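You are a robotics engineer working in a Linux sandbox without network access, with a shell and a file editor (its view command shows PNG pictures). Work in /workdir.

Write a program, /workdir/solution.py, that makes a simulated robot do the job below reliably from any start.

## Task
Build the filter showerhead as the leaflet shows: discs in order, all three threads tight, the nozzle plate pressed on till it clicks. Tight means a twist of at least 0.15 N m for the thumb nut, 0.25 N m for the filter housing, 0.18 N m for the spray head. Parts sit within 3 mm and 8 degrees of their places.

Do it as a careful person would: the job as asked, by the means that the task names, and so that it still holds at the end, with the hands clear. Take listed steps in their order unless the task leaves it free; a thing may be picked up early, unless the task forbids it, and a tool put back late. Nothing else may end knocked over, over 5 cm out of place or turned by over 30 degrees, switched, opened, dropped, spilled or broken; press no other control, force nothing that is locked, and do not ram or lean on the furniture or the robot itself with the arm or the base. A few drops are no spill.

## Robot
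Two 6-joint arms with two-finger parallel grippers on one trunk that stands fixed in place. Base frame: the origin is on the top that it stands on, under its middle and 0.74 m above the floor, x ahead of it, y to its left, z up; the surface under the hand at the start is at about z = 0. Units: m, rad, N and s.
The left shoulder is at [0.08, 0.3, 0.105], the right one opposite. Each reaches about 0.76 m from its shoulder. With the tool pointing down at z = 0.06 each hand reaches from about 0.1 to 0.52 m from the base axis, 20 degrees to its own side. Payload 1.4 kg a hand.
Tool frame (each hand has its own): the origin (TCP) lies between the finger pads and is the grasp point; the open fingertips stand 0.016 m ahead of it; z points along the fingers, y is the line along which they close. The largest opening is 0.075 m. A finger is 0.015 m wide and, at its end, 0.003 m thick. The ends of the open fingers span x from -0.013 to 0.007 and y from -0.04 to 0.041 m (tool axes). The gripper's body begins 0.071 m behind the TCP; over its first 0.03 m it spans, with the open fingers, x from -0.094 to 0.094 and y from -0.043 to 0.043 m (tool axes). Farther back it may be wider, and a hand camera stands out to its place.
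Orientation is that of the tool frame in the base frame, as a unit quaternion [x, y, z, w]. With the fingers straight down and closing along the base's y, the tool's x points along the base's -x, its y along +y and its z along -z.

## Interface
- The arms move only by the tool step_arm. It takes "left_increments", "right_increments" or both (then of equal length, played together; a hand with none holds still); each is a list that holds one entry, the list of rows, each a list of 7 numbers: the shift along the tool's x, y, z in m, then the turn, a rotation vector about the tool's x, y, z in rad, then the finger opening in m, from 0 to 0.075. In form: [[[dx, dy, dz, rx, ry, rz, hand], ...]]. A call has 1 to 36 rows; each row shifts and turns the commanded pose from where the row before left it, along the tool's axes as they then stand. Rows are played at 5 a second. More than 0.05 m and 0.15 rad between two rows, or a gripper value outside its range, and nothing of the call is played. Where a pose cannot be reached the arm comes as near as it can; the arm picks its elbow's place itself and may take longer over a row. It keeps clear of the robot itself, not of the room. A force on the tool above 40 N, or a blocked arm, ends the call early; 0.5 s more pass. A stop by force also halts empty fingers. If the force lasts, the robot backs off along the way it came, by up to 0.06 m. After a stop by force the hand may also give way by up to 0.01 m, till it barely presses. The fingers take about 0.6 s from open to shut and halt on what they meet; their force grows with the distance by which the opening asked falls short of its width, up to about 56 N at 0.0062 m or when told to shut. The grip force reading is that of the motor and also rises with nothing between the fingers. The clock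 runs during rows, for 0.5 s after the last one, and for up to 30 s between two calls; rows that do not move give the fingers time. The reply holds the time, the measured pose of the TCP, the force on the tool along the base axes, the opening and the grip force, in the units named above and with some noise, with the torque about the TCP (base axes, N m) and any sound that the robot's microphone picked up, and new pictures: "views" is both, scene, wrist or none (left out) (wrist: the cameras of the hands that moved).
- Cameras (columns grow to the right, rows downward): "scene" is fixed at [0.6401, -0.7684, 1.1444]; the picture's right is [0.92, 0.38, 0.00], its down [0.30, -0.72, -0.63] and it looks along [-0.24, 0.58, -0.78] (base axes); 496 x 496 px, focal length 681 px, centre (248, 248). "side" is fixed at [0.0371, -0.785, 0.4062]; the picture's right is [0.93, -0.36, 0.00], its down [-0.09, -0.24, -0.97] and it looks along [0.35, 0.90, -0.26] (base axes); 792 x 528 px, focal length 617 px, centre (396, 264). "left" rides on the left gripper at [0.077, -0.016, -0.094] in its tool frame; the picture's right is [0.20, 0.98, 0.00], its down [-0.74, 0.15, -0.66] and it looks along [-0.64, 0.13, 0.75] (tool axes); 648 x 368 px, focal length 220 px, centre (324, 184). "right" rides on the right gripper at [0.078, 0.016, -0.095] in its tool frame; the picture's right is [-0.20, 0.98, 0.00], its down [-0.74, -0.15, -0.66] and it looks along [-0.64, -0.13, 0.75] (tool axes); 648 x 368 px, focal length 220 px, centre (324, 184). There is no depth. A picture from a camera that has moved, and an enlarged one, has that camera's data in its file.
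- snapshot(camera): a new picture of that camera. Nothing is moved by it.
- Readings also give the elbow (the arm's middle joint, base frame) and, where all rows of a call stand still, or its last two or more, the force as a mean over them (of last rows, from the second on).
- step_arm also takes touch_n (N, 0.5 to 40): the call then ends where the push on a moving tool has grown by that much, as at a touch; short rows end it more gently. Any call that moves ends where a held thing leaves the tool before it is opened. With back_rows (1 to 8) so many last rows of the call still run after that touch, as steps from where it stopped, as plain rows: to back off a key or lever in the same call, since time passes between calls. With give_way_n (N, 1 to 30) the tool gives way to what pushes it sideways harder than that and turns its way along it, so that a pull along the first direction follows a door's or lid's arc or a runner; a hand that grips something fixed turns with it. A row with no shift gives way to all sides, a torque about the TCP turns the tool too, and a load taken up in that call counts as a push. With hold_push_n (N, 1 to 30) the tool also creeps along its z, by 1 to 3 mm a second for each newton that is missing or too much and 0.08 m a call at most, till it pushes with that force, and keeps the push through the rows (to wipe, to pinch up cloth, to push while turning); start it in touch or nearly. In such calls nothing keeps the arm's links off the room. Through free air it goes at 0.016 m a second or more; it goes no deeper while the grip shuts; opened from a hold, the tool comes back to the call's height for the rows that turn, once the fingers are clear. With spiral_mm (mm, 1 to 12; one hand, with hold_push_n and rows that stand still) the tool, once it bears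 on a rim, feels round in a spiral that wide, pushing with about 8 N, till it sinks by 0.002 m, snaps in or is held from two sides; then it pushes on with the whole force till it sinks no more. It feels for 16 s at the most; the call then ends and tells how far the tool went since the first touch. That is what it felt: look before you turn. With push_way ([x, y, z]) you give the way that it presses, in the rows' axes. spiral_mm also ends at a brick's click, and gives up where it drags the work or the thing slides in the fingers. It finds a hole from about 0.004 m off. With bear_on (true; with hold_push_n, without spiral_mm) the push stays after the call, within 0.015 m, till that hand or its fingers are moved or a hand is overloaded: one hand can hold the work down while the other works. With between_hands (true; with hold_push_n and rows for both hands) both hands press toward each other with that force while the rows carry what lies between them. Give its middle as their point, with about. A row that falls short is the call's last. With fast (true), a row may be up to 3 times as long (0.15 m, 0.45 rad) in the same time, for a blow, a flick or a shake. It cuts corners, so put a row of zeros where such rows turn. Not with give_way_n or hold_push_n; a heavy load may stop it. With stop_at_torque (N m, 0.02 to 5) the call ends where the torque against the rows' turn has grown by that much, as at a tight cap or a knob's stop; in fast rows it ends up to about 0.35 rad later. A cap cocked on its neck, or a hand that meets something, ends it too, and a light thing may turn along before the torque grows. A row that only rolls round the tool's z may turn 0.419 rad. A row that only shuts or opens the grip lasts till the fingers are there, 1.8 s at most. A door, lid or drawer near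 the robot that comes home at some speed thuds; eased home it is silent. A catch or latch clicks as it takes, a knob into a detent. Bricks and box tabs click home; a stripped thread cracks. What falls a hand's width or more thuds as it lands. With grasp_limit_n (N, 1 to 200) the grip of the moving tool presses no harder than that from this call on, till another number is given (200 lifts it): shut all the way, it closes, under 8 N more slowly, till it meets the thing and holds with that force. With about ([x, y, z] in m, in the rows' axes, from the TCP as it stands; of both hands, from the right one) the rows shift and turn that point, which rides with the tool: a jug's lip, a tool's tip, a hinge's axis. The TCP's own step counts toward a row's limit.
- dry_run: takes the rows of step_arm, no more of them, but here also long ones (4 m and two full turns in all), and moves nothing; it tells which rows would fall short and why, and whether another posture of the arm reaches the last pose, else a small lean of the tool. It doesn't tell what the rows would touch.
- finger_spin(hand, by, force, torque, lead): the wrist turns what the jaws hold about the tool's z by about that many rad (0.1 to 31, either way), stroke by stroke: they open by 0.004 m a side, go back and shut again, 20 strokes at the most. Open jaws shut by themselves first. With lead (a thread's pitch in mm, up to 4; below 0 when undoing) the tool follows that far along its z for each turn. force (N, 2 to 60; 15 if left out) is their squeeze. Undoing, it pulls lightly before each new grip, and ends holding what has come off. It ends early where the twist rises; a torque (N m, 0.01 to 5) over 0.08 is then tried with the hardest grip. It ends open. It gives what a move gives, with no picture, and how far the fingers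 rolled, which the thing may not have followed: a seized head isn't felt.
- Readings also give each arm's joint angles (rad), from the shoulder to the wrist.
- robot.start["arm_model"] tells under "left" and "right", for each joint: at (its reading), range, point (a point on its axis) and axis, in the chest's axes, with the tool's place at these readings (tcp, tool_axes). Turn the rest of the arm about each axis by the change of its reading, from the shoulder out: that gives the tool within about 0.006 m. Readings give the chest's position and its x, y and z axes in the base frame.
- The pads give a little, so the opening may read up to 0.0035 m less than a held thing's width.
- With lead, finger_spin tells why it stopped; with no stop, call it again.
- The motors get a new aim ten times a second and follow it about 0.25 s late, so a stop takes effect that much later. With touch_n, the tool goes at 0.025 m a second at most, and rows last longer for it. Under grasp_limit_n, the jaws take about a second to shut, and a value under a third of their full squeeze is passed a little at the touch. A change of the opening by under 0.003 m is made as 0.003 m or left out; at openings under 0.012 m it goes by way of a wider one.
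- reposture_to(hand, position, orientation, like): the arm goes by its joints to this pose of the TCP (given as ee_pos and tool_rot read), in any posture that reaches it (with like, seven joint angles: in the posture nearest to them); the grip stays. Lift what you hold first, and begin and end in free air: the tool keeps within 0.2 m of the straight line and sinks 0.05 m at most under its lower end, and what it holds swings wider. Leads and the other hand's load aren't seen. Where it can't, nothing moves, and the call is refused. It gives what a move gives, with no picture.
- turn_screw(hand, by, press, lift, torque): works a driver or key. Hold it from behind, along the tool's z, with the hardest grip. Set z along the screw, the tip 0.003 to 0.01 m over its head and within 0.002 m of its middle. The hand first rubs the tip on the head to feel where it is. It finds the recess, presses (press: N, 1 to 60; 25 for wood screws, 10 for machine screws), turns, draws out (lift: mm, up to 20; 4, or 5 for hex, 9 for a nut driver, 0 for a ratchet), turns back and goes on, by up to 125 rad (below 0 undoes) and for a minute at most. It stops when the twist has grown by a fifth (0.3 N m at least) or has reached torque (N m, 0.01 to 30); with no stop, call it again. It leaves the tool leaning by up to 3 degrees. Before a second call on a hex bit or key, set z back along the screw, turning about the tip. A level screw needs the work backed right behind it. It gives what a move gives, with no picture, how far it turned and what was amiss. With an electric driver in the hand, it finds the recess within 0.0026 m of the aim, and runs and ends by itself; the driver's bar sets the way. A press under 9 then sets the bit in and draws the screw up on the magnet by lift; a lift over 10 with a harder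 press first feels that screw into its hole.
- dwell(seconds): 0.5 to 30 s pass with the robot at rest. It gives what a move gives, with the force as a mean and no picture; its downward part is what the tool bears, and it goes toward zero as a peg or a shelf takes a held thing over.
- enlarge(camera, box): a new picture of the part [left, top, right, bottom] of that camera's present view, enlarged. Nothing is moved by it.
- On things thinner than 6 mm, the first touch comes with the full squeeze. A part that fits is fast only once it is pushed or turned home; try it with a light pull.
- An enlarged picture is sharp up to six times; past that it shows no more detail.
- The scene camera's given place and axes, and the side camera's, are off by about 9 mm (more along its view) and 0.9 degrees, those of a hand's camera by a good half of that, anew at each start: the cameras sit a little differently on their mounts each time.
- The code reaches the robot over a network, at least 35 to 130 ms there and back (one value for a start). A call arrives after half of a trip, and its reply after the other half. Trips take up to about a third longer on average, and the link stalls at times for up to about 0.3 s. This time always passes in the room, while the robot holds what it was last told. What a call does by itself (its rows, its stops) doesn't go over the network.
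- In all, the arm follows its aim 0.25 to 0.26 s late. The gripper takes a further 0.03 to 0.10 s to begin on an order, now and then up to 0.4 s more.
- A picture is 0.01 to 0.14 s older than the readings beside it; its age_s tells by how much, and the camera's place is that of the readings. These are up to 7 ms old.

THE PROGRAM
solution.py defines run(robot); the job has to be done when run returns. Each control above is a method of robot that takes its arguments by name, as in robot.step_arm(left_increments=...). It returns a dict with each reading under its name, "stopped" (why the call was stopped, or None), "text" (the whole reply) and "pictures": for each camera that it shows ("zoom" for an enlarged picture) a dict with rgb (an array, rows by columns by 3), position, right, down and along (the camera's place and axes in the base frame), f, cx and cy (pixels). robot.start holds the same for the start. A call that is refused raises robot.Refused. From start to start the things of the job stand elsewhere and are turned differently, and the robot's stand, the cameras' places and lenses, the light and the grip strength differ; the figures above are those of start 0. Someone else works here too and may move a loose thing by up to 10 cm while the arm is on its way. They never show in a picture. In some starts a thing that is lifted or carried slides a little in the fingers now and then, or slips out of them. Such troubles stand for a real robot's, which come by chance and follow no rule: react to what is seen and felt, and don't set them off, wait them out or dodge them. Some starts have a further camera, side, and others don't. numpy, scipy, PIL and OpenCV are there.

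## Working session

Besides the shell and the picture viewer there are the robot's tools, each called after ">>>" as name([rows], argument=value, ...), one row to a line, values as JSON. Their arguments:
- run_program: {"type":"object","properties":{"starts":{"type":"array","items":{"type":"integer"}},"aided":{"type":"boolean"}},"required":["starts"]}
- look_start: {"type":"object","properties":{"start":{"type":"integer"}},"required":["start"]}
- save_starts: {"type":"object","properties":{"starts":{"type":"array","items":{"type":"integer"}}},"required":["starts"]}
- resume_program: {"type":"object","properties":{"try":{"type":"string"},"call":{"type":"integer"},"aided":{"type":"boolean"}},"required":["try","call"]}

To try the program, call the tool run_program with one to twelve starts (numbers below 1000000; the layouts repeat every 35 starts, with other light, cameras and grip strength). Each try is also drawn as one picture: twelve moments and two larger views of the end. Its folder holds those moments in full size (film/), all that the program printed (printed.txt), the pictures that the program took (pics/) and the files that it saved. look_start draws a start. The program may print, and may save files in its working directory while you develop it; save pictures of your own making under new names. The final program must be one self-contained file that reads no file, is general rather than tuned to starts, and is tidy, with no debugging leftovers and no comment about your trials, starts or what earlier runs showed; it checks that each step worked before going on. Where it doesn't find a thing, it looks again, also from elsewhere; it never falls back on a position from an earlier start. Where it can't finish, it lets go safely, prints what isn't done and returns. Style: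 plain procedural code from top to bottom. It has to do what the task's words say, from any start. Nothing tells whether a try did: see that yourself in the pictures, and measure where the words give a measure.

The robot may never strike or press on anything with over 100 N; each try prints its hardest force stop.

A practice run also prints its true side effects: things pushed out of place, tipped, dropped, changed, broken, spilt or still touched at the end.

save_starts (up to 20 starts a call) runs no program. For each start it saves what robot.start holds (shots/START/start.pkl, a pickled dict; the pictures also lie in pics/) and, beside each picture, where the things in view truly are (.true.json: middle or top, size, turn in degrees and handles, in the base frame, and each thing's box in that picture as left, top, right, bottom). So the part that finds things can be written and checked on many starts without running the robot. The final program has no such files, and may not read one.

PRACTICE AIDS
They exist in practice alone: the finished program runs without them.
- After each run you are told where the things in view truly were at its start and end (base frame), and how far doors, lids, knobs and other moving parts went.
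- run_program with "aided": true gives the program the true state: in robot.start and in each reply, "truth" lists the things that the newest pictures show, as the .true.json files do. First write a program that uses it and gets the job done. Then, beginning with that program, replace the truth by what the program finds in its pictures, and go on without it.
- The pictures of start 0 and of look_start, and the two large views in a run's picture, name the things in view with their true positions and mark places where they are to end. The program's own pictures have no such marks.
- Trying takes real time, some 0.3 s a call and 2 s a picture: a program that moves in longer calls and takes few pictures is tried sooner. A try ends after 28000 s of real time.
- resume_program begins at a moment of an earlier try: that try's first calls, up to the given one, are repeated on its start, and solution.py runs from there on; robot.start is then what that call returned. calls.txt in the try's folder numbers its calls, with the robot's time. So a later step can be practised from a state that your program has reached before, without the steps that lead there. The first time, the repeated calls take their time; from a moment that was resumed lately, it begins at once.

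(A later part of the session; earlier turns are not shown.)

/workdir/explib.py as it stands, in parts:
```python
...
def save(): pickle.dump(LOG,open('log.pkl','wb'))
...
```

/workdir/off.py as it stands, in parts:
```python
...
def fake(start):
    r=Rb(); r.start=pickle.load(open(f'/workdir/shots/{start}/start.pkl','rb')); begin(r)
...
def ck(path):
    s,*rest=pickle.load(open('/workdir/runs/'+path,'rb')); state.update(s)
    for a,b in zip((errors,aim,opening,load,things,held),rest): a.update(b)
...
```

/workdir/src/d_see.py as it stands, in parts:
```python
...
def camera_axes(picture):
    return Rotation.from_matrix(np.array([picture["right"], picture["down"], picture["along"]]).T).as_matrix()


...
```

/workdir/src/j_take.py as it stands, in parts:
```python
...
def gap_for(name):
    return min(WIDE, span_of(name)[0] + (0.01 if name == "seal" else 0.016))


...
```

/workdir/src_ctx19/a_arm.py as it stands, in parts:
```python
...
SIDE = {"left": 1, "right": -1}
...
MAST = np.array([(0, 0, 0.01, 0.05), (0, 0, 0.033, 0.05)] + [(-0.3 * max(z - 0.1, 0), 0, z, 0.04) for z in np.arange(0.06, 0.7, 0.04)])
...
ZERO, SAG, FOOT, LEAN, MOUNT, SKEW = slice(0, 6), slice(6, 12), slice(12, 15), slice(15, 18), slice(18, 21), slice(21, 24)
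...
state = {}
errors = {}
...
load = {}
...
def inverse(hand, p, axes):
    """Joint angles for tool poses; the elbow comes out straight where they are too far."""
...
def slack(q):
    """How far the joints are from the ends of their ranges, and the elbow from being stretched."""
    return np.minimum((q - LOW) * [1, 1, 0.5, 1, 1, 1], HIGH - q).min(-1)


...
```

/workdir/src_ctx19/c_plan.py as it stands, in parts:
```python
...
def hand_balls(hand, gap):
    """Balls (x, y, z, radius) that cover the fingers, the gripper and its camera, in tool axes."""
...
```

View /workdir/runs/111_start1410/film.png

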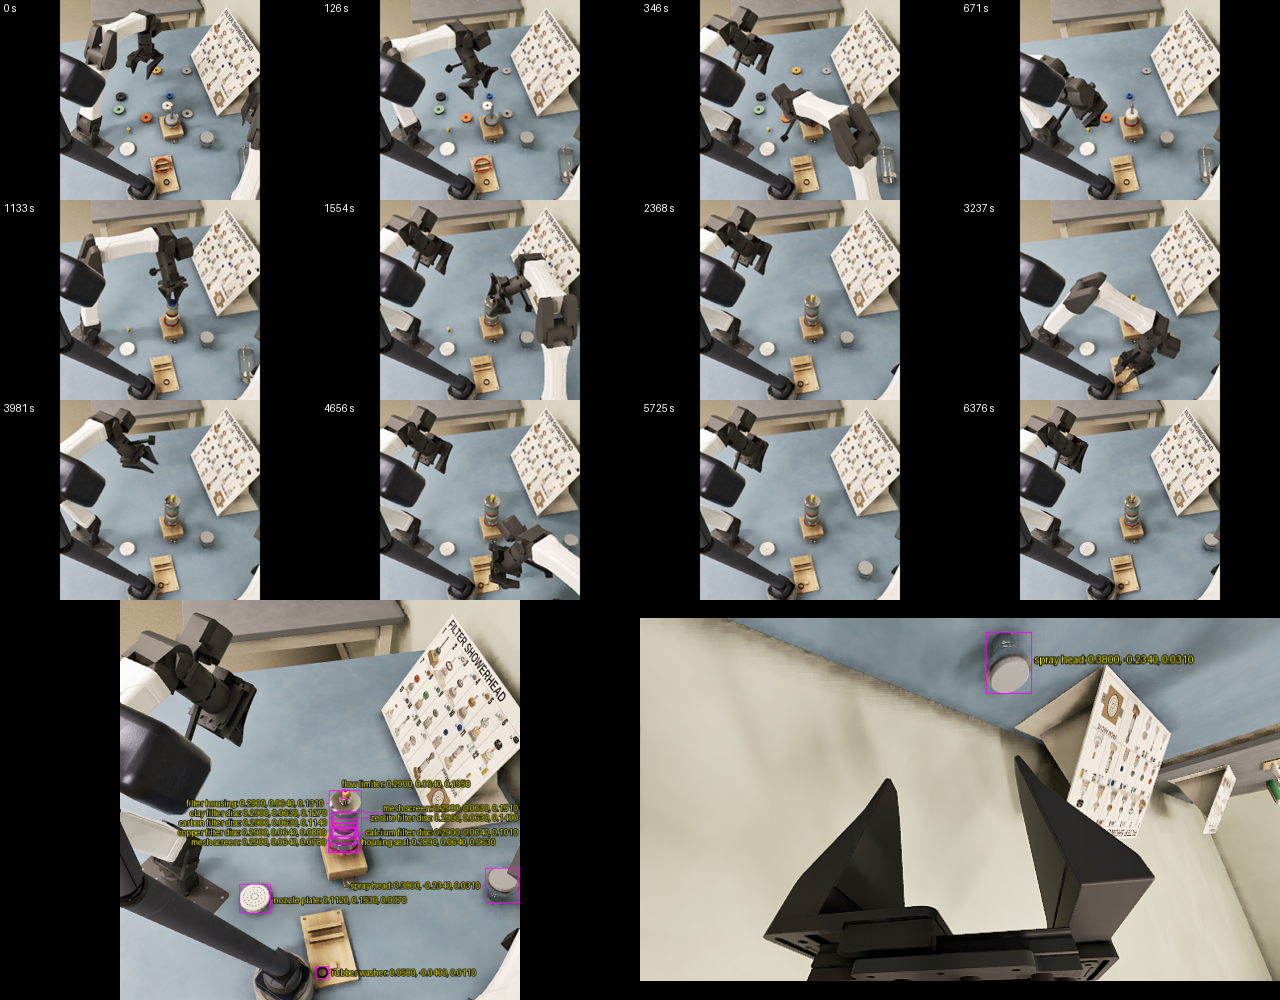

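View /workdir/runs/111_start1418/film.png

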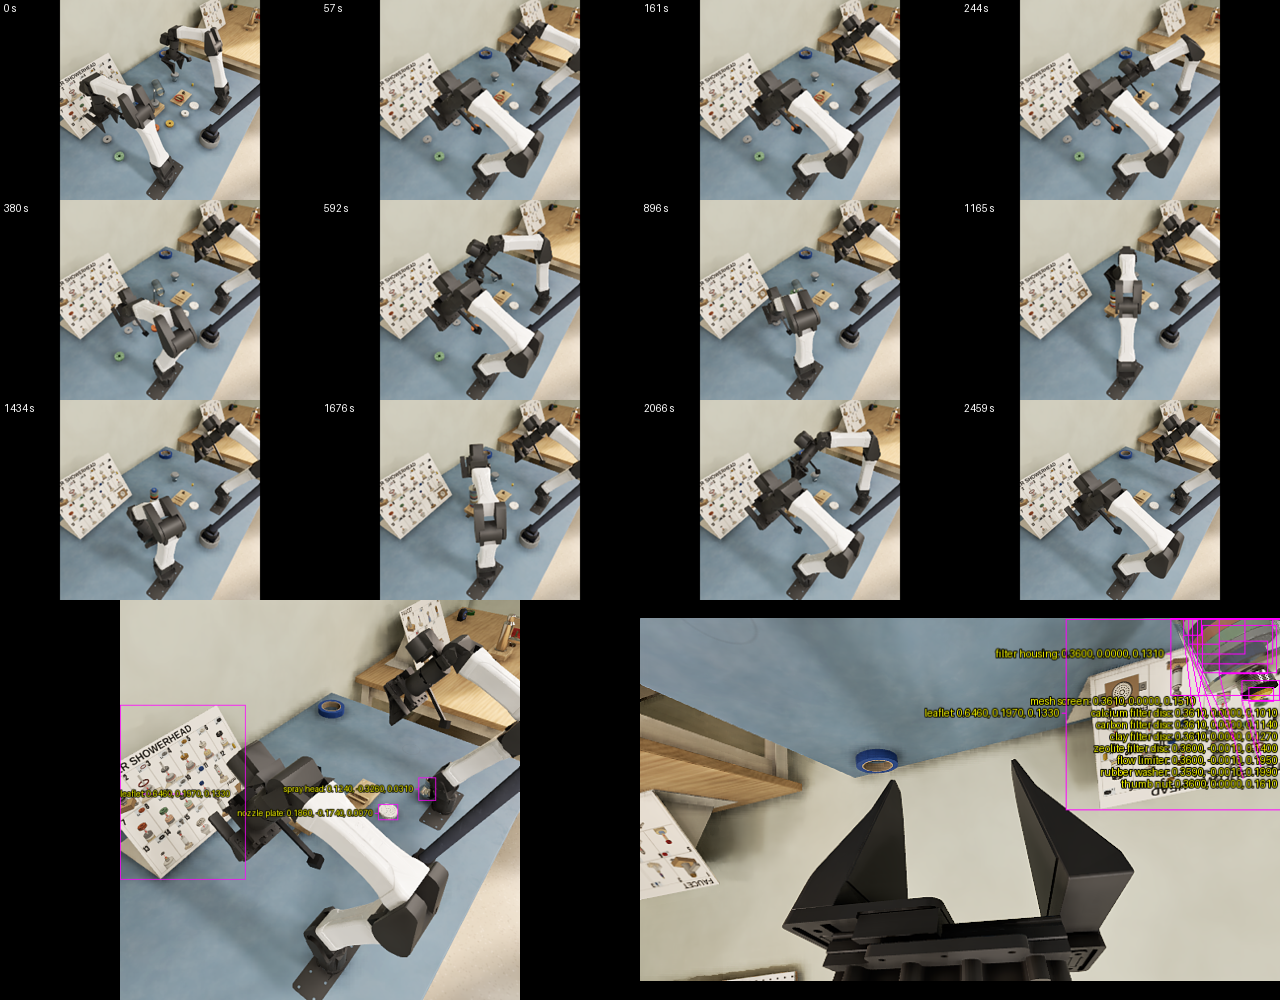

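```bash
cd /workdir; nproc; for d in runs/109_* runs/111_*; do echo $d $(stat -c %y $d/solution.py | cut -c12-19) $(stat -c %y $d/pics/$(ls -tr $d/pics | head -1) | cut -c12-19) $(stat -c %y $d/film.png | cut -c12-19) $(wc -l < $d/calls.txt); done; ls -d runs/*_start* | python -c "
import sys,os,glob
for l in sys.stdin:
    l=l.strip(); s=int(l.split('start')[1].split('_')[0]) if l.split('start')[1].isdigit() else -1
    if s%35 in (10,18) and glob.glob(l+'/ck_washer.pkl'): print(l,s%35)
"; cat off.py | head -40
```

```text
2
runs/109_start1330 12:42:01 00:00:00 00:00:00 1470
runs/109_start1333 12:42:01 00:00:00 00:00:00 1413
runs/109_start1338 12:42:11 00:00:00 00:00:00 1408
runs/109_start1342 12:42:10 00:00:00 00:00:00 1278
runs/109_start1347 12:42:01 00:00:00 00:00:00 1452
runs/109_start1350 12:42:01 00:00:00 00:00:00 1338
runs/111_start1400 13:26:34 00:00:00 00:00:00 1302
runs/111_start1401 13:26:26 00:00:00 00:00:00 1444
runs/111_start1410 13:26:24 00:00:00 00:00:00 3449
runs/111_start1418 13:26:25 00:00:00 00:00:00 1388
runs/111_start1424 13:26:33 00:00:00 00:00:00 2349
runs/111_start1429 13:26:25 00:00:00 00:00:00 1361
runs/077_start45 10
runs/078_start18 18
runs/083_start1025 10
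runs/089_start1103 18
runs/094_start1130 10
import pickle,sys,numpy as np,glob
exec(''.join(open(f).read() for f in sorted(glob.glob('/workdir/src/[a-z]_*.py'))+['/workdir/src/dev.py']))
from tools import montage
class Rb: pass
def fake(start):
    r=Rb(); r.start=pickle.load(open(f'/workdir/shots/{start}/start.pkl','rb')); begin(r)
def fix(v):
    o=v.get('other',REST); v['other']=o if isinstance(o,tuple) else (o,WIDE); return v
def views(run,tag="*"): return [fix(dict(pickle.load(open(f,"rb")),name=f.split("/")[-1][:-4])) for f in sorted(glob.glob(f"/workdir/runs/{run}{chr(42) if len(run)==3 else str()}/views/*_{tag}.pkl"))]
def flip(im): return np.ascontiguousarray(im[::-1,::-1])
def draw(v,X,col=(255,0,0),im=None,k=1):
    if im is None: im=cv2.resize(v['rgb'],None,fx=k,fy=k,interpolation=cv2.INTER_CUBIC)
    for u in (project(v,X)+0.5)*k-0.5:
        if abs(u).max()<5000: cv2.circle(im,tuple(np.round(u*16).astype(int)),8,col,-1,cv2.LINE_AA,4)
    return im
def gridpic(v,o,ax,r,z0,z1,s=0.0001,every=0.005):
    ax=np.array(ax,float); u=unit(np.cross(ax,v['p']-o))
    a,z=np.meshgrid(np.arange(-r,r,s),np.arange(z1,z0,-s)); m=project(v,o+a[...,None]*u+z[...,None]*ax).astype(np.float32)
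    im=cv2.remap(v['rgb'],m,None,2)
    for k in range(int(np.ceil(z0/every)),int(z1/every)+1):
        i=min(im.shape[0]-1,int(round((z1-k*every)/s))); im[i,::5]=(255,0,0); cv2.putText(im,str(round(k*every*1000)),(0,i),0,0.4,(255,255,0))
    for k in range(-int(r/every),int(r/every)+1): im[::5,min(im.shape[1]-1,int(round((r+k*every)/s)))]=(255,0,0)
    return im
def bundle(V,shapefn,d0,p0,ax0=UP,sp=(0.01,0.01,1e-5),sa=1e-5,sd=0.002,reaches=(12,8,5,3,2,1.5,1.5),group=None,sv=(0.001,0.003)):
    """dims d (mm), pose, per-view perturbation"""
    d0=np.array(d0,float); n=len(d0); group=group or list(range(len(V))); G=max(group)+1
    sig=np.r_[np.ones(n)*sd*1000,sp,[sa]*3,np.tile([sv[0]]*3+[sv[1]]*3,G)]; x=np.zeros(len(sig))
    def un(x):
        y=x*sig; W=[dict(v,p=v['p']+y[n+6+6*g:n+9+6*g],R=rot(y[n+9+6*g:n+12+6*g])@v['R']) for v,g in zip(V,group)]
        return d0+y[:n],np.array(p0)+y[n:n+3],rot(y[n+3:n+6]),W
    def sh(d): return np.array(shapefn(*d),float)*[0.001,0.001,1]
    for v in V: soft(v)
    for w in reaches:
        d,p,A,W=un(x); S=sh(d); M=[]
        for v in W:
            ax=A@ax0; P,nr=contour(v,S,p,ax); E,wt=edges(v,project(v,p+P),nr,w)
            z=P@ax; rad_=P-z[:,None]*ax; r=norm(rad_); rz=np.c_[r,z]
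            a,b=S[:-1,:2],S[1:,:2]; t=np.clip(((rz[:,None]-a)*(b-a)).sum(-1)/(((b-a)**2).sum(-1)+1e-14),0,1); k=norm(a+t[...,None]*(b-a)-rz[:,None]).argmin(1)
            M.append((unit(rad_)@A,k,t[np.arange(len(k)),k],nr,E,wt))
        def f(x):
```

```bash
cd /workdir && ls runs | cut -c1-3 | uniq -c | awk '$1>6' | tr '\n' ';'; echo; for n in $(ls runs | cut -c1-3 | uniq -c | awk '$1>6{print $2}' | tail -2); do for d in runs/${n}_*; do echo -n "$(stat -c %y $d/solution.py | cut -c12-19)/$(wc -l < $d/calls.txt) "; done; echo; done; sed -n '/^def restore/,/^def /p' src/dev.py | cut -c1-250; grep -n "^def " off.py | cut -c1-100; sed -n '/^def route/,/^def travel/p' solution.py; sed -n '/^def awkwardness/,/^def route/p' solution.py | tail -8;  sed -n '/^def note/,/^def /p' solution.py; sed -n '/^def ground/,/^def /p' solution.py; sed -n '/^def out_of_sight/,/^def /p' solution.py
```

```text
     12 020;      8 053;
22:14:17/42 22:13:26/42 22:14:20/42 22:13:51/42 22:13:29/42 22:13:53/42 22:13:30/42 22:14:16/42 22:14:18/42 22:13:53/42 22:13:30/42 22:13:53/42 
08:10:29/ 08:10:31/ 08:10:39/ 08:10:31/ 08:10:41/36 08:10:30/36 08:10:41/ 08:10:39/ 
def restore(robot,path):
    s,*rest=pickle.load(open('/workdir/runs/'+path,'rb')); state.update(s,robot=robot); state.setdefault('mast',MAST)
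    for a,b in zip((errors,aim,opening,load,things,held),rest): a.update(b)
    if len(rest)>6: built[:]=rest[6]; state['views']=pickle.load(open('/workdir/runs/'+os.path.dirname(path)+'/'+s['viewfile'],'rb'))
    if 'open' not in state['views'][0]:
        now=dict(things); things.update(pickle.load(open('/workdir/runs/'+os.path.dirname(path)+'/ck_survey.pkl','rb'))[5]); state['views']=[blanked(v) for v in state['views']]; things.update(now)
def status(h):
5:def fake(start):
7:def fix(v):
9:def views(run,tag="*"): return [fix(dict(pickle.load(open(f,"rb")),name=f.split("/")[-1][:-4])) fo
10:def flip(im): return np.ascontiguousarray(im[::-1,::-1])
11:def draw(v,X,col=(255,0,0),im=None,k=1):
16:def gridpic(v,o,ax,r,z0,z1,s=0.0001,every=0.005):
24:def bundle(V,shapefn,d0,p0,ax0=UP,sp=(0.01,0.01,1e-5),sa=1e-5,sd=0.002,reaches=(12,8,5,3,2,1.5,1.
49:def top(v,c,z,r=0.07,s=0.0004):
55:def survey_views(s,tag='wide'):
62:def rough_views(s):
68:def fine_views(s):
73:def ck(path):
76:def traces(run,lo=0,hi=99999,tag='*',cols=4,scale=0.6,pick=None):
86:def picviews(d,count=28,skip=0):
98:def miss_at(ref,h,p,tilt=0.6):
def route(a, b, room):
    """Joint postures from a to b with free straight moves between them; None if none is found."""
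    ends = np.array([a, b])
    tight = room(ends) - 0.003

    def free(x, y):
        q = np.linspace(x, y, int(np.abs(y - x).max() / 0.04) + 3)
        need = np.minimum(0.025, (tight + 0.06 * np.abs(q[:, None] - ends).max(-1)).min(-1))
        return (room(q) > need).all()

    if free(a, b):
        return [a, b]
    dice, trees = np.random.RandomState(1), [[[a]], [[b]]]
    for count in range(900):
        tree, rest = trees[count % 2], trees[1 - count % 2]
        middle = a + (b - a) * dice.rand()
        wish = np.clip(middle + 0.4 * dice.rand() * (REST - middle) * [0, 1, 1, 1, 0, 0] + 0.4 * dice.randn(6), LOW + 0.08, HIGH - 0.08)
        branch = min(tree, key=lambda path: np.abs(path[-1] - wish).sum())
        q = branch[-1] + (wish - branch[-1]) * min(1, dice.choice([0.2, 0.6]) / np.abs(wish - branch[-1]).max())
        if not free(branch[-1], q):
            continue
        tree.append(branch + [q])
        meeting = min(rest, key=lambda path: np.abs(path[-1] - q).sum())
        if free(meeting[-1], q):
            path = (tree[-1] + meeting[::-1])[::1 - 2 * (count % 2)]
            short, i = [a], 0
            while i < len(path) - 1:
                i = next(j for j in range(len(path) - 1, i, -1) if j == i + 1 or free(path[i], path[j]))
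                short.append(path[i])
            return short
    return None


def travel(hand, q):
    able = ease[..., 0] > 0.04
    if able.any():
        room, tips = rooms(hand, q[able], posts, gap)
        ease[able, 1:] = np.c_[room[..., ~tips].min((-1, -2)) / 0.02, room[..., tips].min((-1, -2)) / 0.008 + 0.2]
    return np.where(ease.min(-1) > 0.04, (np.maximum(1 - ease, 0) ** 2).sum(-1) + 3 * (ease.min(-1) < 0.15), np.inf)


def route(a, b, room):
def note(thing):
    """Enters a thing, with the room that it takes, among those that are known."""
    name, p, yaw = thing["name"], thing["p"], thing["yaw"]
    if name == "leaflet":
        posts = [post(p + turn(2, yaw) @ [0, y, 0], 0, top, (0.215, 0.1 - top / 3), yaw)
                 for y, top in ((0.012, 0.04), (0.02, 0.1), (0.03, 0.16), (0.04, 0.22), (0.05, 0.28))]
    elif name == "board":
        posts = [post(p, 0, 0.008, (0.07, 0.04), yaw), post(p + turn(2, yaw) @ [-0.024, 0, 0], 0, 0.016, (0.015, 0.034), yaw),
                 post(p + turn(2, yaw) @ [0.046, 0, 0], 0, 0.014, (0.006, 0.006), yaw)]
    elif name == "stand":
        posts = [post(p, 0, 0.031, (0.051, 0.041), yaw), post(p, 0, 0.006, (0.071, 0.012), yaw),
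                 post(p, 0.031, 0.075), post(p, 0.005, 0.168)]
    elif name == "housing" and thing["axis"][2] < 0.7:
        yaw = np.arctan2(thing["axis"][1], thing["axis"][0])
        posts = [post(middle_of(thing), 0, top, (0.066, half), yaw) for half, top in ((0.029, 0.044), (0.02, 0.058))]
    else:
        (radius, height), lean = thing["shape"][:, :2].max(0), norm(thing["axis"][:2])
        posts = [post(middle_of(thing), np.hypot(radius, lean * height / 2), p[2] + height * abs(thing["axis"][2]) + radius * lean)]
    things[name] = dict(thing, posts=posts)


def sightings(name, views, middle, reach, posts):
def note_wall(views):
    """Keeps the arms off the wall, which runs along the table's edge behind the leaflet, parallel to the board."""
    leaflet, across = things["leaflet"]["p"], turn(2, things["board"]["yaw"])[:, 1]
    back = across * np.sign(across @ (leaflet - things["board"]["p"]))
    guesses = [[*(leaflet + behind * back), 0, 0, np.arctan2(-back[0], back[1])] for behind in np.arange(0.08, 0.21, 0.02)]
    edge = improve(partial(likeness, "table's edge", views), np.array(guesses), [0.01, 0.01, 0, 0, 0, 0.05])[0]
    things["wall"] = {"posts": [post(edge[:3] + 0.51 * tipped(edge)[:, 1], 0, 2, (2, 0.5), edge[5])]}


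def note_mast(views):
def ground(places):
    """The height of what a thing would lie on at these places."""
    rests = np.array(things["board"]["posts"] + things["stand"]["posts"][:2])
    return ((beside(places, rests) < 0.003) * rests[:, 3]).max(-1)


def candidates(kind, views, middle, reach, posts, drop=None, earlier=()):
def out_of_sight(name, point, eyes):
    """From which of these places other things hide a point of a thing."""
    posts, sight = obstacles(name, "board"), eyes + np.linspace(0.1, 0.9, 9)[:, None, None] * (point - eyes)
    return ((beside(sight, posts) < 0.008) & (sight[..., 2:] < posts[:, 3] + 0.003)).any((0, 2))


def look_at(hand, point, tilt, distance, swing, slant, more_posts=(), name=None):bash: runs/053_start10/calls.txt: No such file or directory
bash: runs/053_start2/calls.txt: No such file or directory
bash: runs/053_start3/calls.txt: No such file or directory
bash: runs/053_start4/calls.txt: No such file or directory
bash: runs/053_start8/calls.txt: No such file or directory
bash: runs/053_start9/calls.txt: No such file or directory
```

```bash
cd /workdir && cat > mont.py <<'E'
import sys,glob,re
from PIL import Image,ImageDraw
def mont(run,lo,n,step=1,w=324,cols=6,out='/tmp/v.png'):
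    fs=sorted((int(f.split('/')[-1].split('_')[0]),f) for f in glob.glob(f'runs/{run}/pics/*_zoom.png'))
    fs=[x for x in fs if x[0]>=lo][::step][:n]; h=w*368//648
    o=Image.new('RGB',(w*cols,h*((len(fs)+cols-1)//cols)))
    for i,(k,f) in enumerate(fs):
        im=Image.open(f).convert('RGB').rotate(180).resize((w,h)); ImageDraw.Draw(im).text((2,2),str(k),fill=(255,255,0)); o.paste(im,(w*(i%cols),h*(i//cols)))
    o.save(out)
if __name__=='__main__': mont(sys.argv[1],*map(int,sys.argv[2:5]),out=sys.argv[5])
E
grep reposture runs/111_start1410/calls.txt | awk '{printf "%s@%s ",$1,$2}'; echo; grep reposture runs/111_start1418/calls.txt | awk '{printf "%s@%s ",$1,$2}'; echo; grep reposture runs/111_start1424/calls.txt | awk '{printf "%s@%s ",$1,$2}'; python mont.py 111_start1410 1050 36 1 /tmp/v.png
```

```text
184@347.0 185@347.8 780@1285.1 781@1285.9 800@1308.5 801@1309.3 961@1588.5 962@1589.3 1042@1703.4 1043@1704.1 1088@1823.6 1089@1824.3 1091@1825.9 1092@1826.6 1094@1828.1 1095@1828.9 1097@1830.4 1098@1831.1 1100@1832.6 1101@1833.3 1103@1834.8 1104@1835.6 1107@1837.2 1108@1838.0 1164@1954.7 1229@2093.6 1230@2094.4 1232@2095.9 1233@2096.7 1235@2098.2 1236@2098.9 1238@2100.4 1239@2101.2 1241@2102.7 1242@2103.4 1244@2104.9 1245@2105.7 1248@2107.3 1249@2108.1 1277@2162.2 1331@2265.8 1332@2266.6 1361@2348.6 1362@2349.4 1364@2350.9 1365@2351.6 1367@2353.1 1368@2353.9 1370@2355.4 1371@2356.1 1373@2357.6 1374@2358.4 1376@2359.9 1377@2360.6 1396@2413.7 1397@2414.4 1399@2415.9 1400@2416.7 1402@2418.4 1403@2419.1 1405@2420.6 1406@2421.3 1408@2422.9 1409@2423.6 1411@2425.2 1412@2426.0 1415@2427.7 1416@2428.4 1438@2475.8 1478@2566.4 1479@2567.1 1481@2568.6 1482@2569.4 1484@2570.9 1485@2571.6 1487@2573.1 1488@2573.9 1490@2575.4 1491@2576.1 1493@2577.6 1494@2578.4 1497@2580.0 1498@2580.8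 1554@2689.0 1570@2728.7 1571@2729.4 1573@2730.9 1574@2731.7 1576@2733.4 1577@2734.2 1579@2735.9 1580@2736.6 1582@2738.1 1583@2738.8 1585@2740.3 1586@2741.1 1589@2742.7 1590@2743.5 1611@2787.4 1722@3049.7 1723@3050.5 1725@3052.0 1726@3052.7 1728@3054.4 1729@3055.2 1731@3056.7 1732@3057.4 1734@3058.9 1735@3059.7 1737@3061.2 1738@3062.2 1741@3063.8 1742@3064.5 1810@3206.9 1811@3207.7 1813@3209.2 1814@3209.9 1816@3211.4 1817@3212.2 1819@3213.7 1820@3214.4 1822@3215.9 1823@3216.7 1825@3218.4 1826@3219.1 1829@3221.5 1830@3222.3 1832@3223.8 1833@3224.5 1835@3226.0 1836@3226.8 1838@3228.3 1839@3229.1 1841@3230.7 1842@3231.5 1844@3233.0 1845@3233.7 1847@3235.2 1848@3236.0 1850@3237.5 1851@3238.2 1853@3239.7 1854@3240.5 1885@3320.2 1886@3321.0 1905@3371.4 1906@3372.2 1908@3373.7 1909@3374.4 1911@3376.1 1912@3376.9 1914@3378.6 1915@3379.3 1917@3381.0 1918@3381.8 1920@3383.5 1921@3384.2 1964@3477.2 1965@3478.0 1967@3479.5 1968@3480.3 1970@3481.8 1971@3482.5 1973@3484.0 1974@3484.8 1976@3486.4 1977@3487.2 1979@3488.7 1980@3489.4 1983@3491.1 1984@3491.8 1999@3520.0 2054@3635.8 2055@3636.5 2057@3638.0 2058@3638.8 2060@3640.5 2061@3641.2 2063@3642.7 2064@3643.5 2066@3645.0 2067@3645.7 2069@3647.2 2070@3648.0 2073@3649.6 2074@3650.3 2093@3684.8 2154@3822.8 2155@3823.6 2157@3825.1 2158@3825.8 2160@3827.3 2161@3828.1 2163@3829.6 2164@3830.3 2166@3831.8 2167@3832.6 2169@3834.1 2170@3834.8 2173@3836.5 2174@3837.2 2189@3865.5 2210@3911.2 2211@3911.9 2213@3913.4 2214@3914.2 2216@3915.8 2217@3916.6 2219@3918.3 2220@3919.1 2222@3920.6 2223@3921.3 2225@3922.8 2226@3923.6 2229@3925.2 2230@3925.9 2260@3983.9 2335@4139.3 2336@4140.1 2338@4141.6 2339@4142.4 2341@4144.0 2342@4144.7 2344@4146.2 2345@4147.0 2347@4148.7 2348@4149.4 2350@4150.9 2351@4151.7 2354@4153.3 2355@4154.1 2433@4318.3 2887@5299.2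 2888@5299.9 2890@5301.6 2891@5302.4 2893@5304.1 2894@5304.8 2896@5306.3 2897@5307.1 2899@5308.6 2900@5309.3 2902@5311.0 2903@5311.8 2906@5313.4 2907@5314.1 2910@5316.5 2911@5317.2 2914@5319.5 2915@5320.2 2918@5322.5 2919@5323.2 2986@5470.3 2987@5471.1 2989@5472.6 2990@5473.3 2992@5474.8 2993@5475.6 2995@5477.3 2996@5478.0 2998@5479.5 2999@5480.3 3001@5482.2 3002@5482.9 3005@5484.6 3006@5485.3 3009@5487.6 3010@5488.3 3013@5490.6 3014@5491.3 3017@5493.6 3018@5494.3 3021@5496.6 3022@5497.3 3263@6036.7 3264@6037.4 3266@6039.1 3267@6039.9 3269@6041.6 3270@6042.3 3272@6043.8 3273@6044.6 3275@6046.1 3276@6046.8 3278@6048.3 3279@6049.1 3282@6050.7 3283@6051.4 3302@6089.5 3358@6209.9 3359@6210.6 3361@6212.3 3362@6213.1 3364@6214.8 3365@6215.5 3367@6217.0 3368@6217.8 3370@6219.3 3371@6220.0 3373@6221.5 3374@6222.3 3377@6223.9 3378@6224.6 3410@6298.1 
802@1331.7 803@1332.5 986@1658.5 987@1659.3 1070@1772.6 1071@1773.4 1100@1829.4 1101@1830.2 1139@1898.0 1140@1898.8 1270@2100.2 1271@2101.0 
321@547.4 322@548.2 687@1202.9 688@1203.7 697@1216.1 698@1216.9 740@1278.7 741@1279.5 812@1404.1 813@1405.0 1668@3410.9 1669@3411.7 2250@4263.7 2251@4264.5 2262@4278.9 2263@4279.7 
```

View /tmp/v.png

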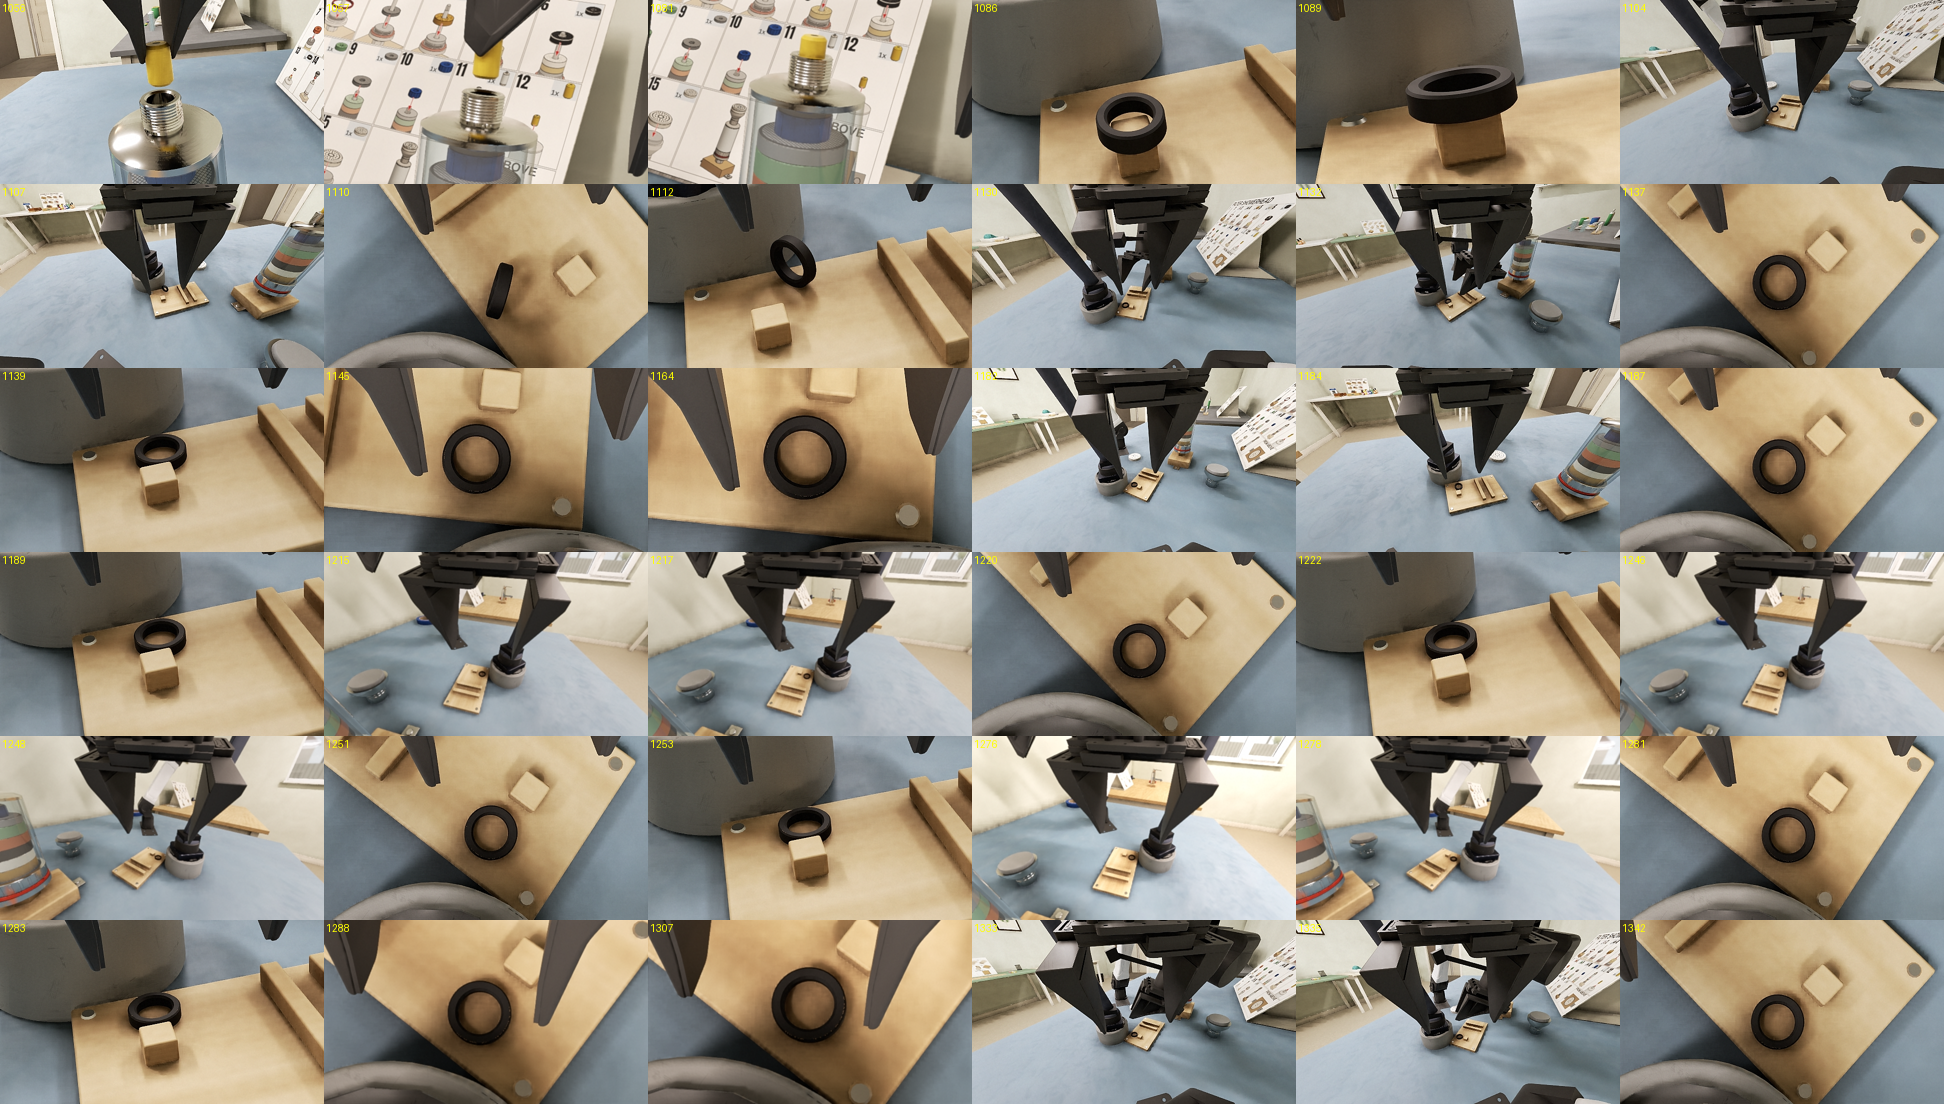

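```bash
cd /workdir && python - <<'E'
from mont import mont
from PIL import Image
mont('111_start1418',1315,12,1,out='/tmp/a.png'); mont('111_start1424',730,24,1,out='/tmp/b.png'); mont('111_start1424',1000,12,21,out='/tmp/c.png')
ims=[Image.open(f'/tmp/{c}.png') for c in 'abc']; o=Image.new('RGB',(ims[0].width,sum(i.height for i in ims))); y=0
for i in ims: o.paste(i,(0,y)); y+=i.height
o.save('/tmp/v.png')
E
grep -h "checkpoint nozzle" runs/10[678]*/log.txt | cut -c1-100 | head -4; free -g | head -2; sed -n '/^def ck/,/^def traces/p;/^def picviews/,/^def miss_at/p' off.py | cut -c1-260; cat runs/111_start1410/pics/1164_zoom.json | tr -d ' \n' | cut -c1-600
```

```text
== checkpoint nozzle plate call 1286 t 2085.8 cpu 156 MB 541 wall 58361
== checkpoint nozzle plate call 1278 t 2117.8 cpu 161 MB 524 wall 58430
== checkpoint nozzle plate call 1359 t 2211.8 cpu 165 MB 525 wall 58612
== checkpoint nozzle plate call 1428 t 2367.1 cpu 177 MB 523 wall 58634
               total        used        free      shared  buff/cache   available
Mem:               3           0           3           0           0           3
def ck(path):
    s,*rest=pickle.load(open('/workdir/runs/'+path,'rb')); state.update(s)
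    for a,b in zip((errors,aim,opening,load,things,held),rest): a.update(b)
def traces(run,lo=0,hi=99999,tag='*',cols=4,scale=0.6,pick=None):
def picviews(d,count=28,skip=0):
    """the first hand pictures of a run, as views"""
    fake(0); things.clear(); V=[]
    files=[f for f in sorted(glob.glob(f'/workdir/runs/{d}/pics/*.json'),key=lambda f:int(os.path.basename(f).split('_')[0])) if not os.path.basename(f).startswith('000')][skip:skip+count+1]
    for f,nx in zip(files[:count],files[1:]+files[-1:]):
        j=json.load(open(f)); h=(nx if 'zoom' in f else f).split('_')[-1][:-5]
        if h not in SIDE: break
        off_,mounted=state['mount'][h]; A=camera_axes(j)@mounted.T; p=np.array(j['position'])-A@off_
        V.append(placed(dict(hand=h,q=inverse(h,p,A),gap=WIDE,other=(REST,WIDE),rgb=cv2.imread(f[:-4]+'png')[...,::-1].copy(),f=j['f'],c=np.array([j['cx'],j['cy']])-0.5)))
    for h in SIDE:
        W=[v for v in V[:16] if v['hand']==h]; find_cast(W); find_tips(W)
    return V
def miss_at(ref,h,p,tilt=0.6):
{"position":[0.0463,-0.001,0.1891],"right":[0.6452,0.7631,-0.0386],"down":[0.7534,-0.6271,0.198],"along":[0.1268,-0.1568,-0.9794],"f":1319.1,"cx":336.0,"cy":355.0,"age_s":0.049}
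```

View /tmp/v.png

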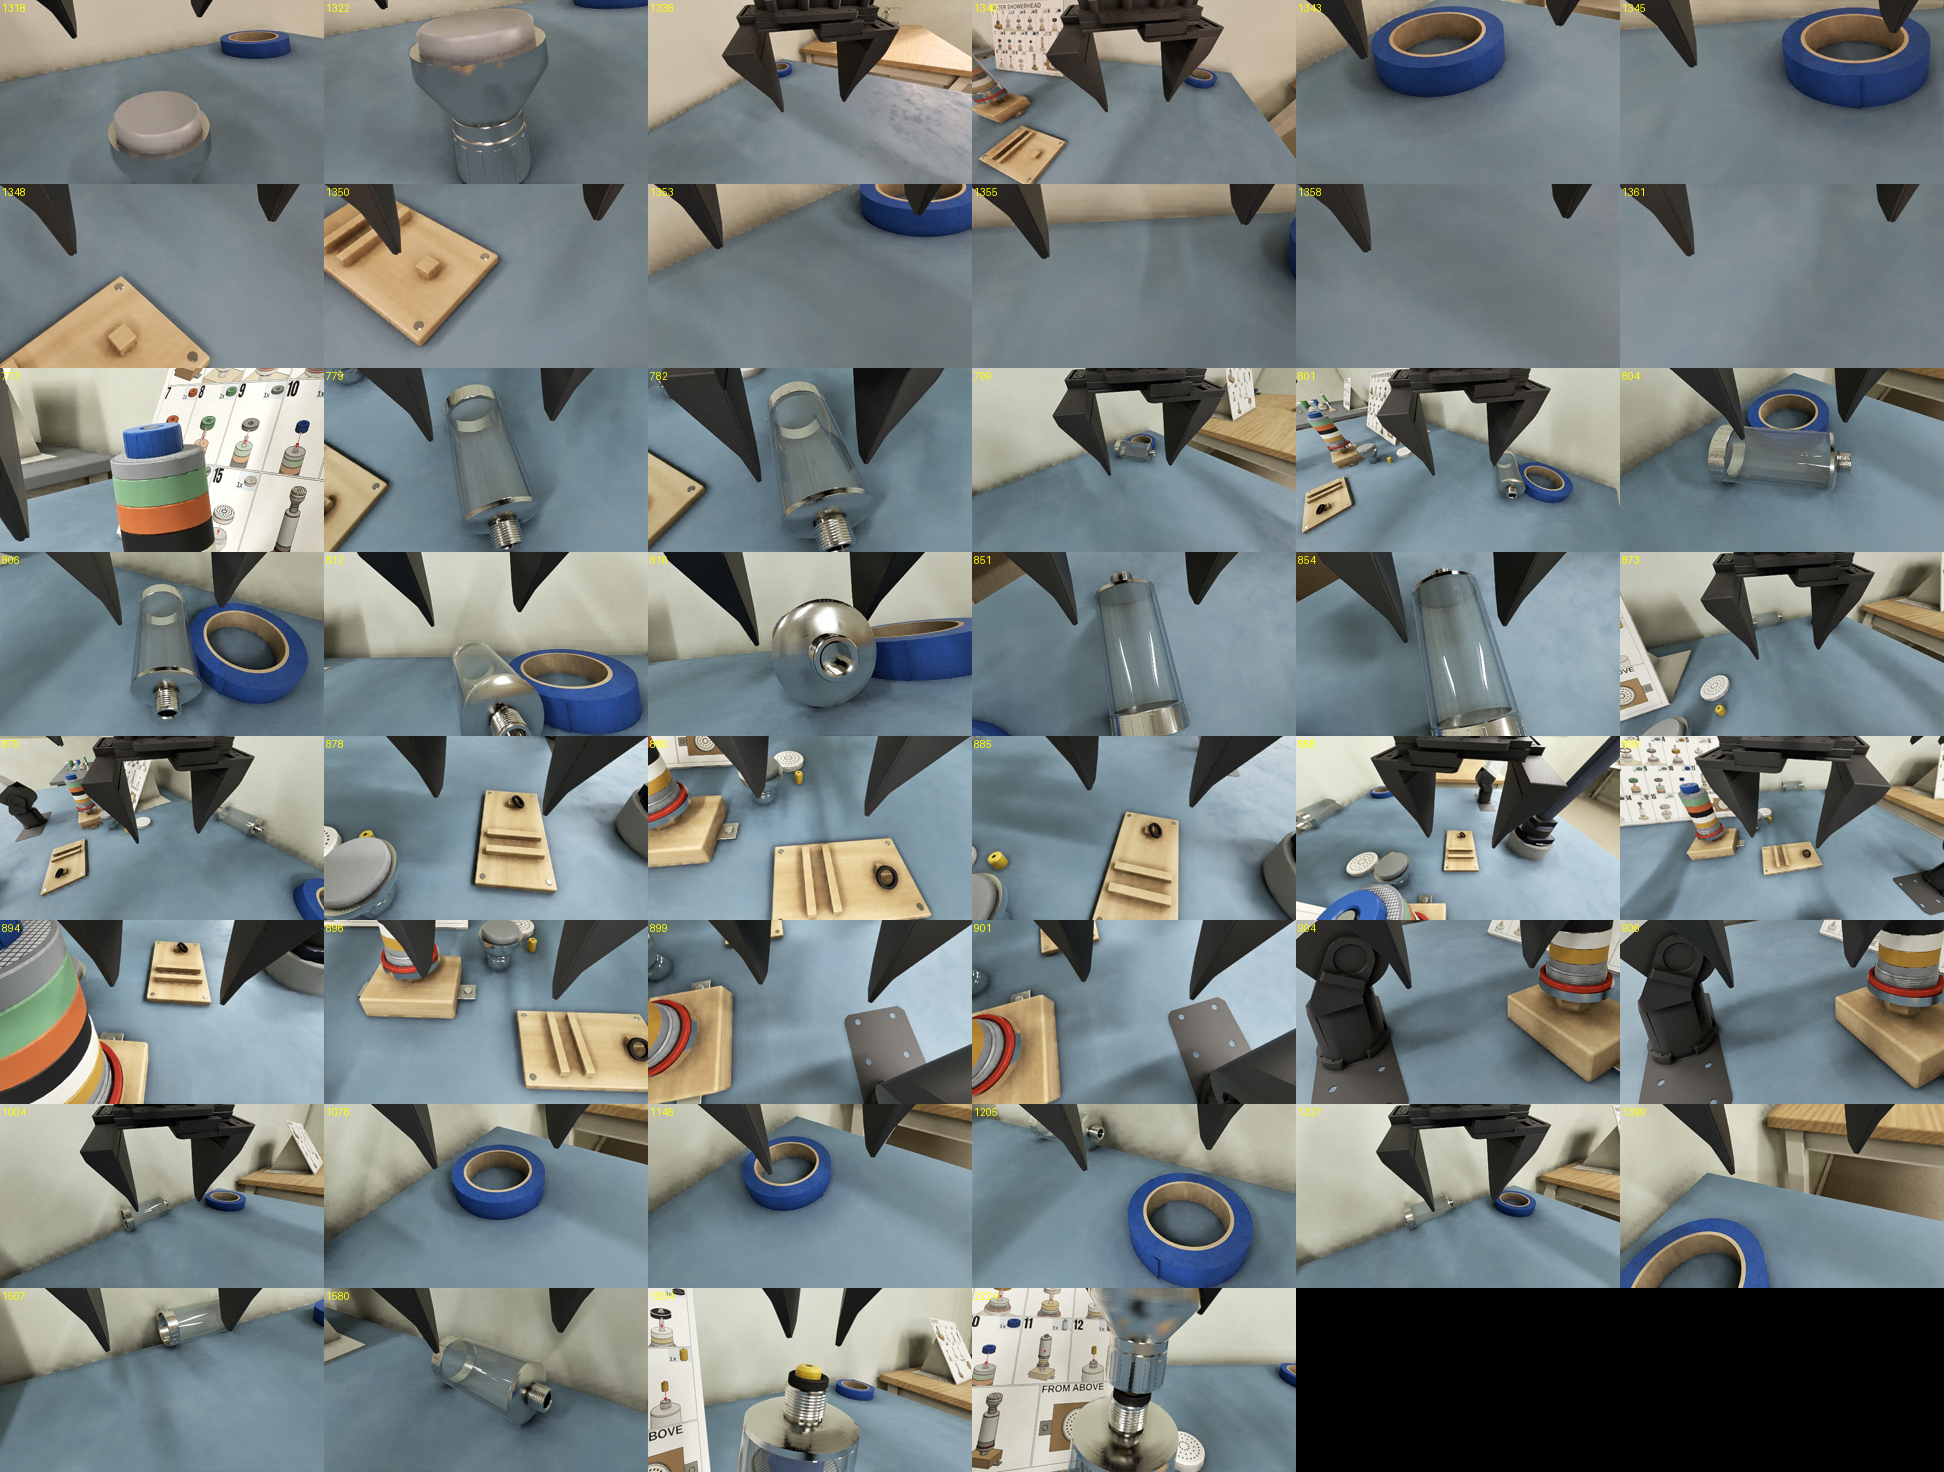

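```bash
cd /workdir && free -m | head -2; python mont.py 111_start1418 1362 24 1 /tmp/v.png; cat > t_a.py <<'E'
from off import *
import json,time
fake(0); ck('094_start1130/ck_flow_limiter.pkl')
def toolpose(run,k,h):
    j=json.load(open(f'runs/{run}/pics/{k}_zoom.json')); o,m=state['mount'][h]; A=camera_axes(j)@m.T; return np.array(j['position'])-A@o,A
print('mast',state['mast'][:4], 'foot err',errors['left'][FOOT],errors['right'][FOOT])
for k in (1086,1089,1145,1164,1288,1307):
    for h in SIDE:
        p,A=toolpose('111_start1410',k,h)
        if abs(A[2,1])>0.15: continue
        q=inverse(h,p,A)
        if slack(q)<0: continue
        B=hand_balls(h,gap_for('washer')); M=p+B[:,:3]@A.T; D=cdist(M,MAST[:,:3])-MAST[:,3]-B[:,3:]
        i,j=np.unravel_index(D.argmin(),D.shape)
        print(k,h,np.round(p*1000),'z',np.round(A[:,2],2),'x',np.round(A[:,0],2),'slack',round(slack(q),2),np.round(q,2),'room',round(D.min()*1000,1),B[i],MAST[j], 'cam room',round(D[-1].min()*1000,1))
E
python t_a.py; grep -rhi "keeps clear\|out of reach\|itself" runs/*/log.txt | sed 's/[0-9.-]\+/N/g' | cut -c1-220 | sort | uniq -c | sort -rn | head -8
```

```text
               total        used        free      shared  buff/cache   available
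Mem:            3984         406        3536          13         326        3578
mast [[-0.0133  0.0053  0.01    0.05  ]
 [-0.0133  0.0053  0.033   0.05  ]
 [-0.0133  0.0053  0.06    0.04  ]
 [-0.0133  0.0053  0.1     0.04  ]] foot err [ 0.0034  0.0033 -0.0031] [-0.0026 -0.0011 -0.0027]
1086 right [ 74. -39. 113.] z [-0.57  0.56 -0.6 ] x [ 0.48 -0.37 -0.8 ] slack 0.53 [ 1.12 -0.37  2.32  0.78 -0.86 -1.12] room 23.3 [-0.008   0.0184  0.011   0.005 ] [-0.    0.    0.1   0.04] cam room 159.9
1089 right [ 70. -38.  60.] z [-0.58  0.56 -0.6 ] x [ 0.48 -0.37 -0.8 ] slack 0.55 [ 1.14 -0.31  2.5   0.53 -0.86 -1.11] room 14.1 [-0.008   0.0184  0.011   0.005 ] [0.    0.    0.033 0.05 ] cam room 147.8
1145 right [ 58. -19. 103.] z [-0.4   0.3  -0.86] x [-0.77  0.4   0.5 ] slack 0.39 [ 1.14 -0.14  2.23  0.94 -0.51  1.67] room 8.6 [ 0.002  -0.0184  0.011   0.005 ] [-0.    0.    0.1   0.04] cam room 25.8
1164 right [ 59. -17.  67.] z [-0.4   0.29 -0.87] x [-0.77  0.41  0.49] slack 0.38 [ 1.14 -0.08  2.32  0.79 -0.51  1.68] room 2.8 [ 0.002  -0.0184  0.011   0.005 ] [0.    0.    0.033 0.05 ] cam room 15.9
1288 left [ 52. -43. 101.] z [-0.43  0.06 -0.9 ] x [-0.85  0.32  0.43] slack 0.15 [-1.3   0.5   1.45  1.39  0.41 -0.93] room 12.8 [0.002  0.0184 0.011  0.005 ] [-0.    0.    0.1   0.04] cam room 14.0
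1288 right [ 49. -43. 100.] z [-0.43  0.06 -0.9 ] x [-0.9  -0.09  0.43] slack 0.35 [ 1.19  0.05  2.02  1.19 -0.44  1.09] room 4.2 [0.002  0.0184 0.011  0.005 ] [-0.    0.    0.1   0.04] cam room 11.6
1307 left [ 52. -44.  68.] z [-0.4   0.08 -0.91] x [-0.86  0.3   0.41] slack 0.25 [-1.32  0.52  1.52  1.29  0.38 -0.95] room 5.9 [ 0.085  -0.0181 -0.105   0.016 ] [-0.024  0.     0.18   0.04 ] cam room 5.9
1307 right [ 49. -44.  68.] z [-0.4   0.08 -0.91] x [-0.91 -0.1   0.39] slack 0.5 [ 1.2   0.06  2.13  1.03 -0.42  1.1 ] room 1.0 [0.002  0.0184 0.011  0.005 ] [0.    0.    0.033 0.05 ] cam room 3.8
     46   TEXT N right hand out of reach, approached as far as the arm can: row N (row N: the arm would meet the robot's body; short by N m and N rad)
     28   TEXT N left hand out of reach, approached as far as the arm can: row N (row N: the arm would meet the robot's body; short by N m and N rad)
      6   TEXT N right hand out of reach, approached as far as the arm can: row N (row N: the arm can't take that pose from this posture; short by N m and N rad)
      5   TEXT N left hand out of reach, approached as far as the arm can: row N (row N: joint N at its end (N is at the shoulder); short by N m and N rad)
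      3   TEXT N right hand out of reach, approached as far as the arm can: row N (row N: joint N at its end (N is at the shoulder); short by N m and N rad)
      2   TEXT N left hand out of reach, approached as far as the arm can: row N (row N: the arm can't take that pose from this posture; short by N m and N rad)
      2   TEXT N left hand out of reach, approached as far as the arm can: row N (row N: joint N, N at its end (N is at the shoulder); short by N m and N rad)
      1   TEXT N right hand out of reach, approached as far as the arm can: row N (row N: the arm is stretched; short by N m and N rad)
```

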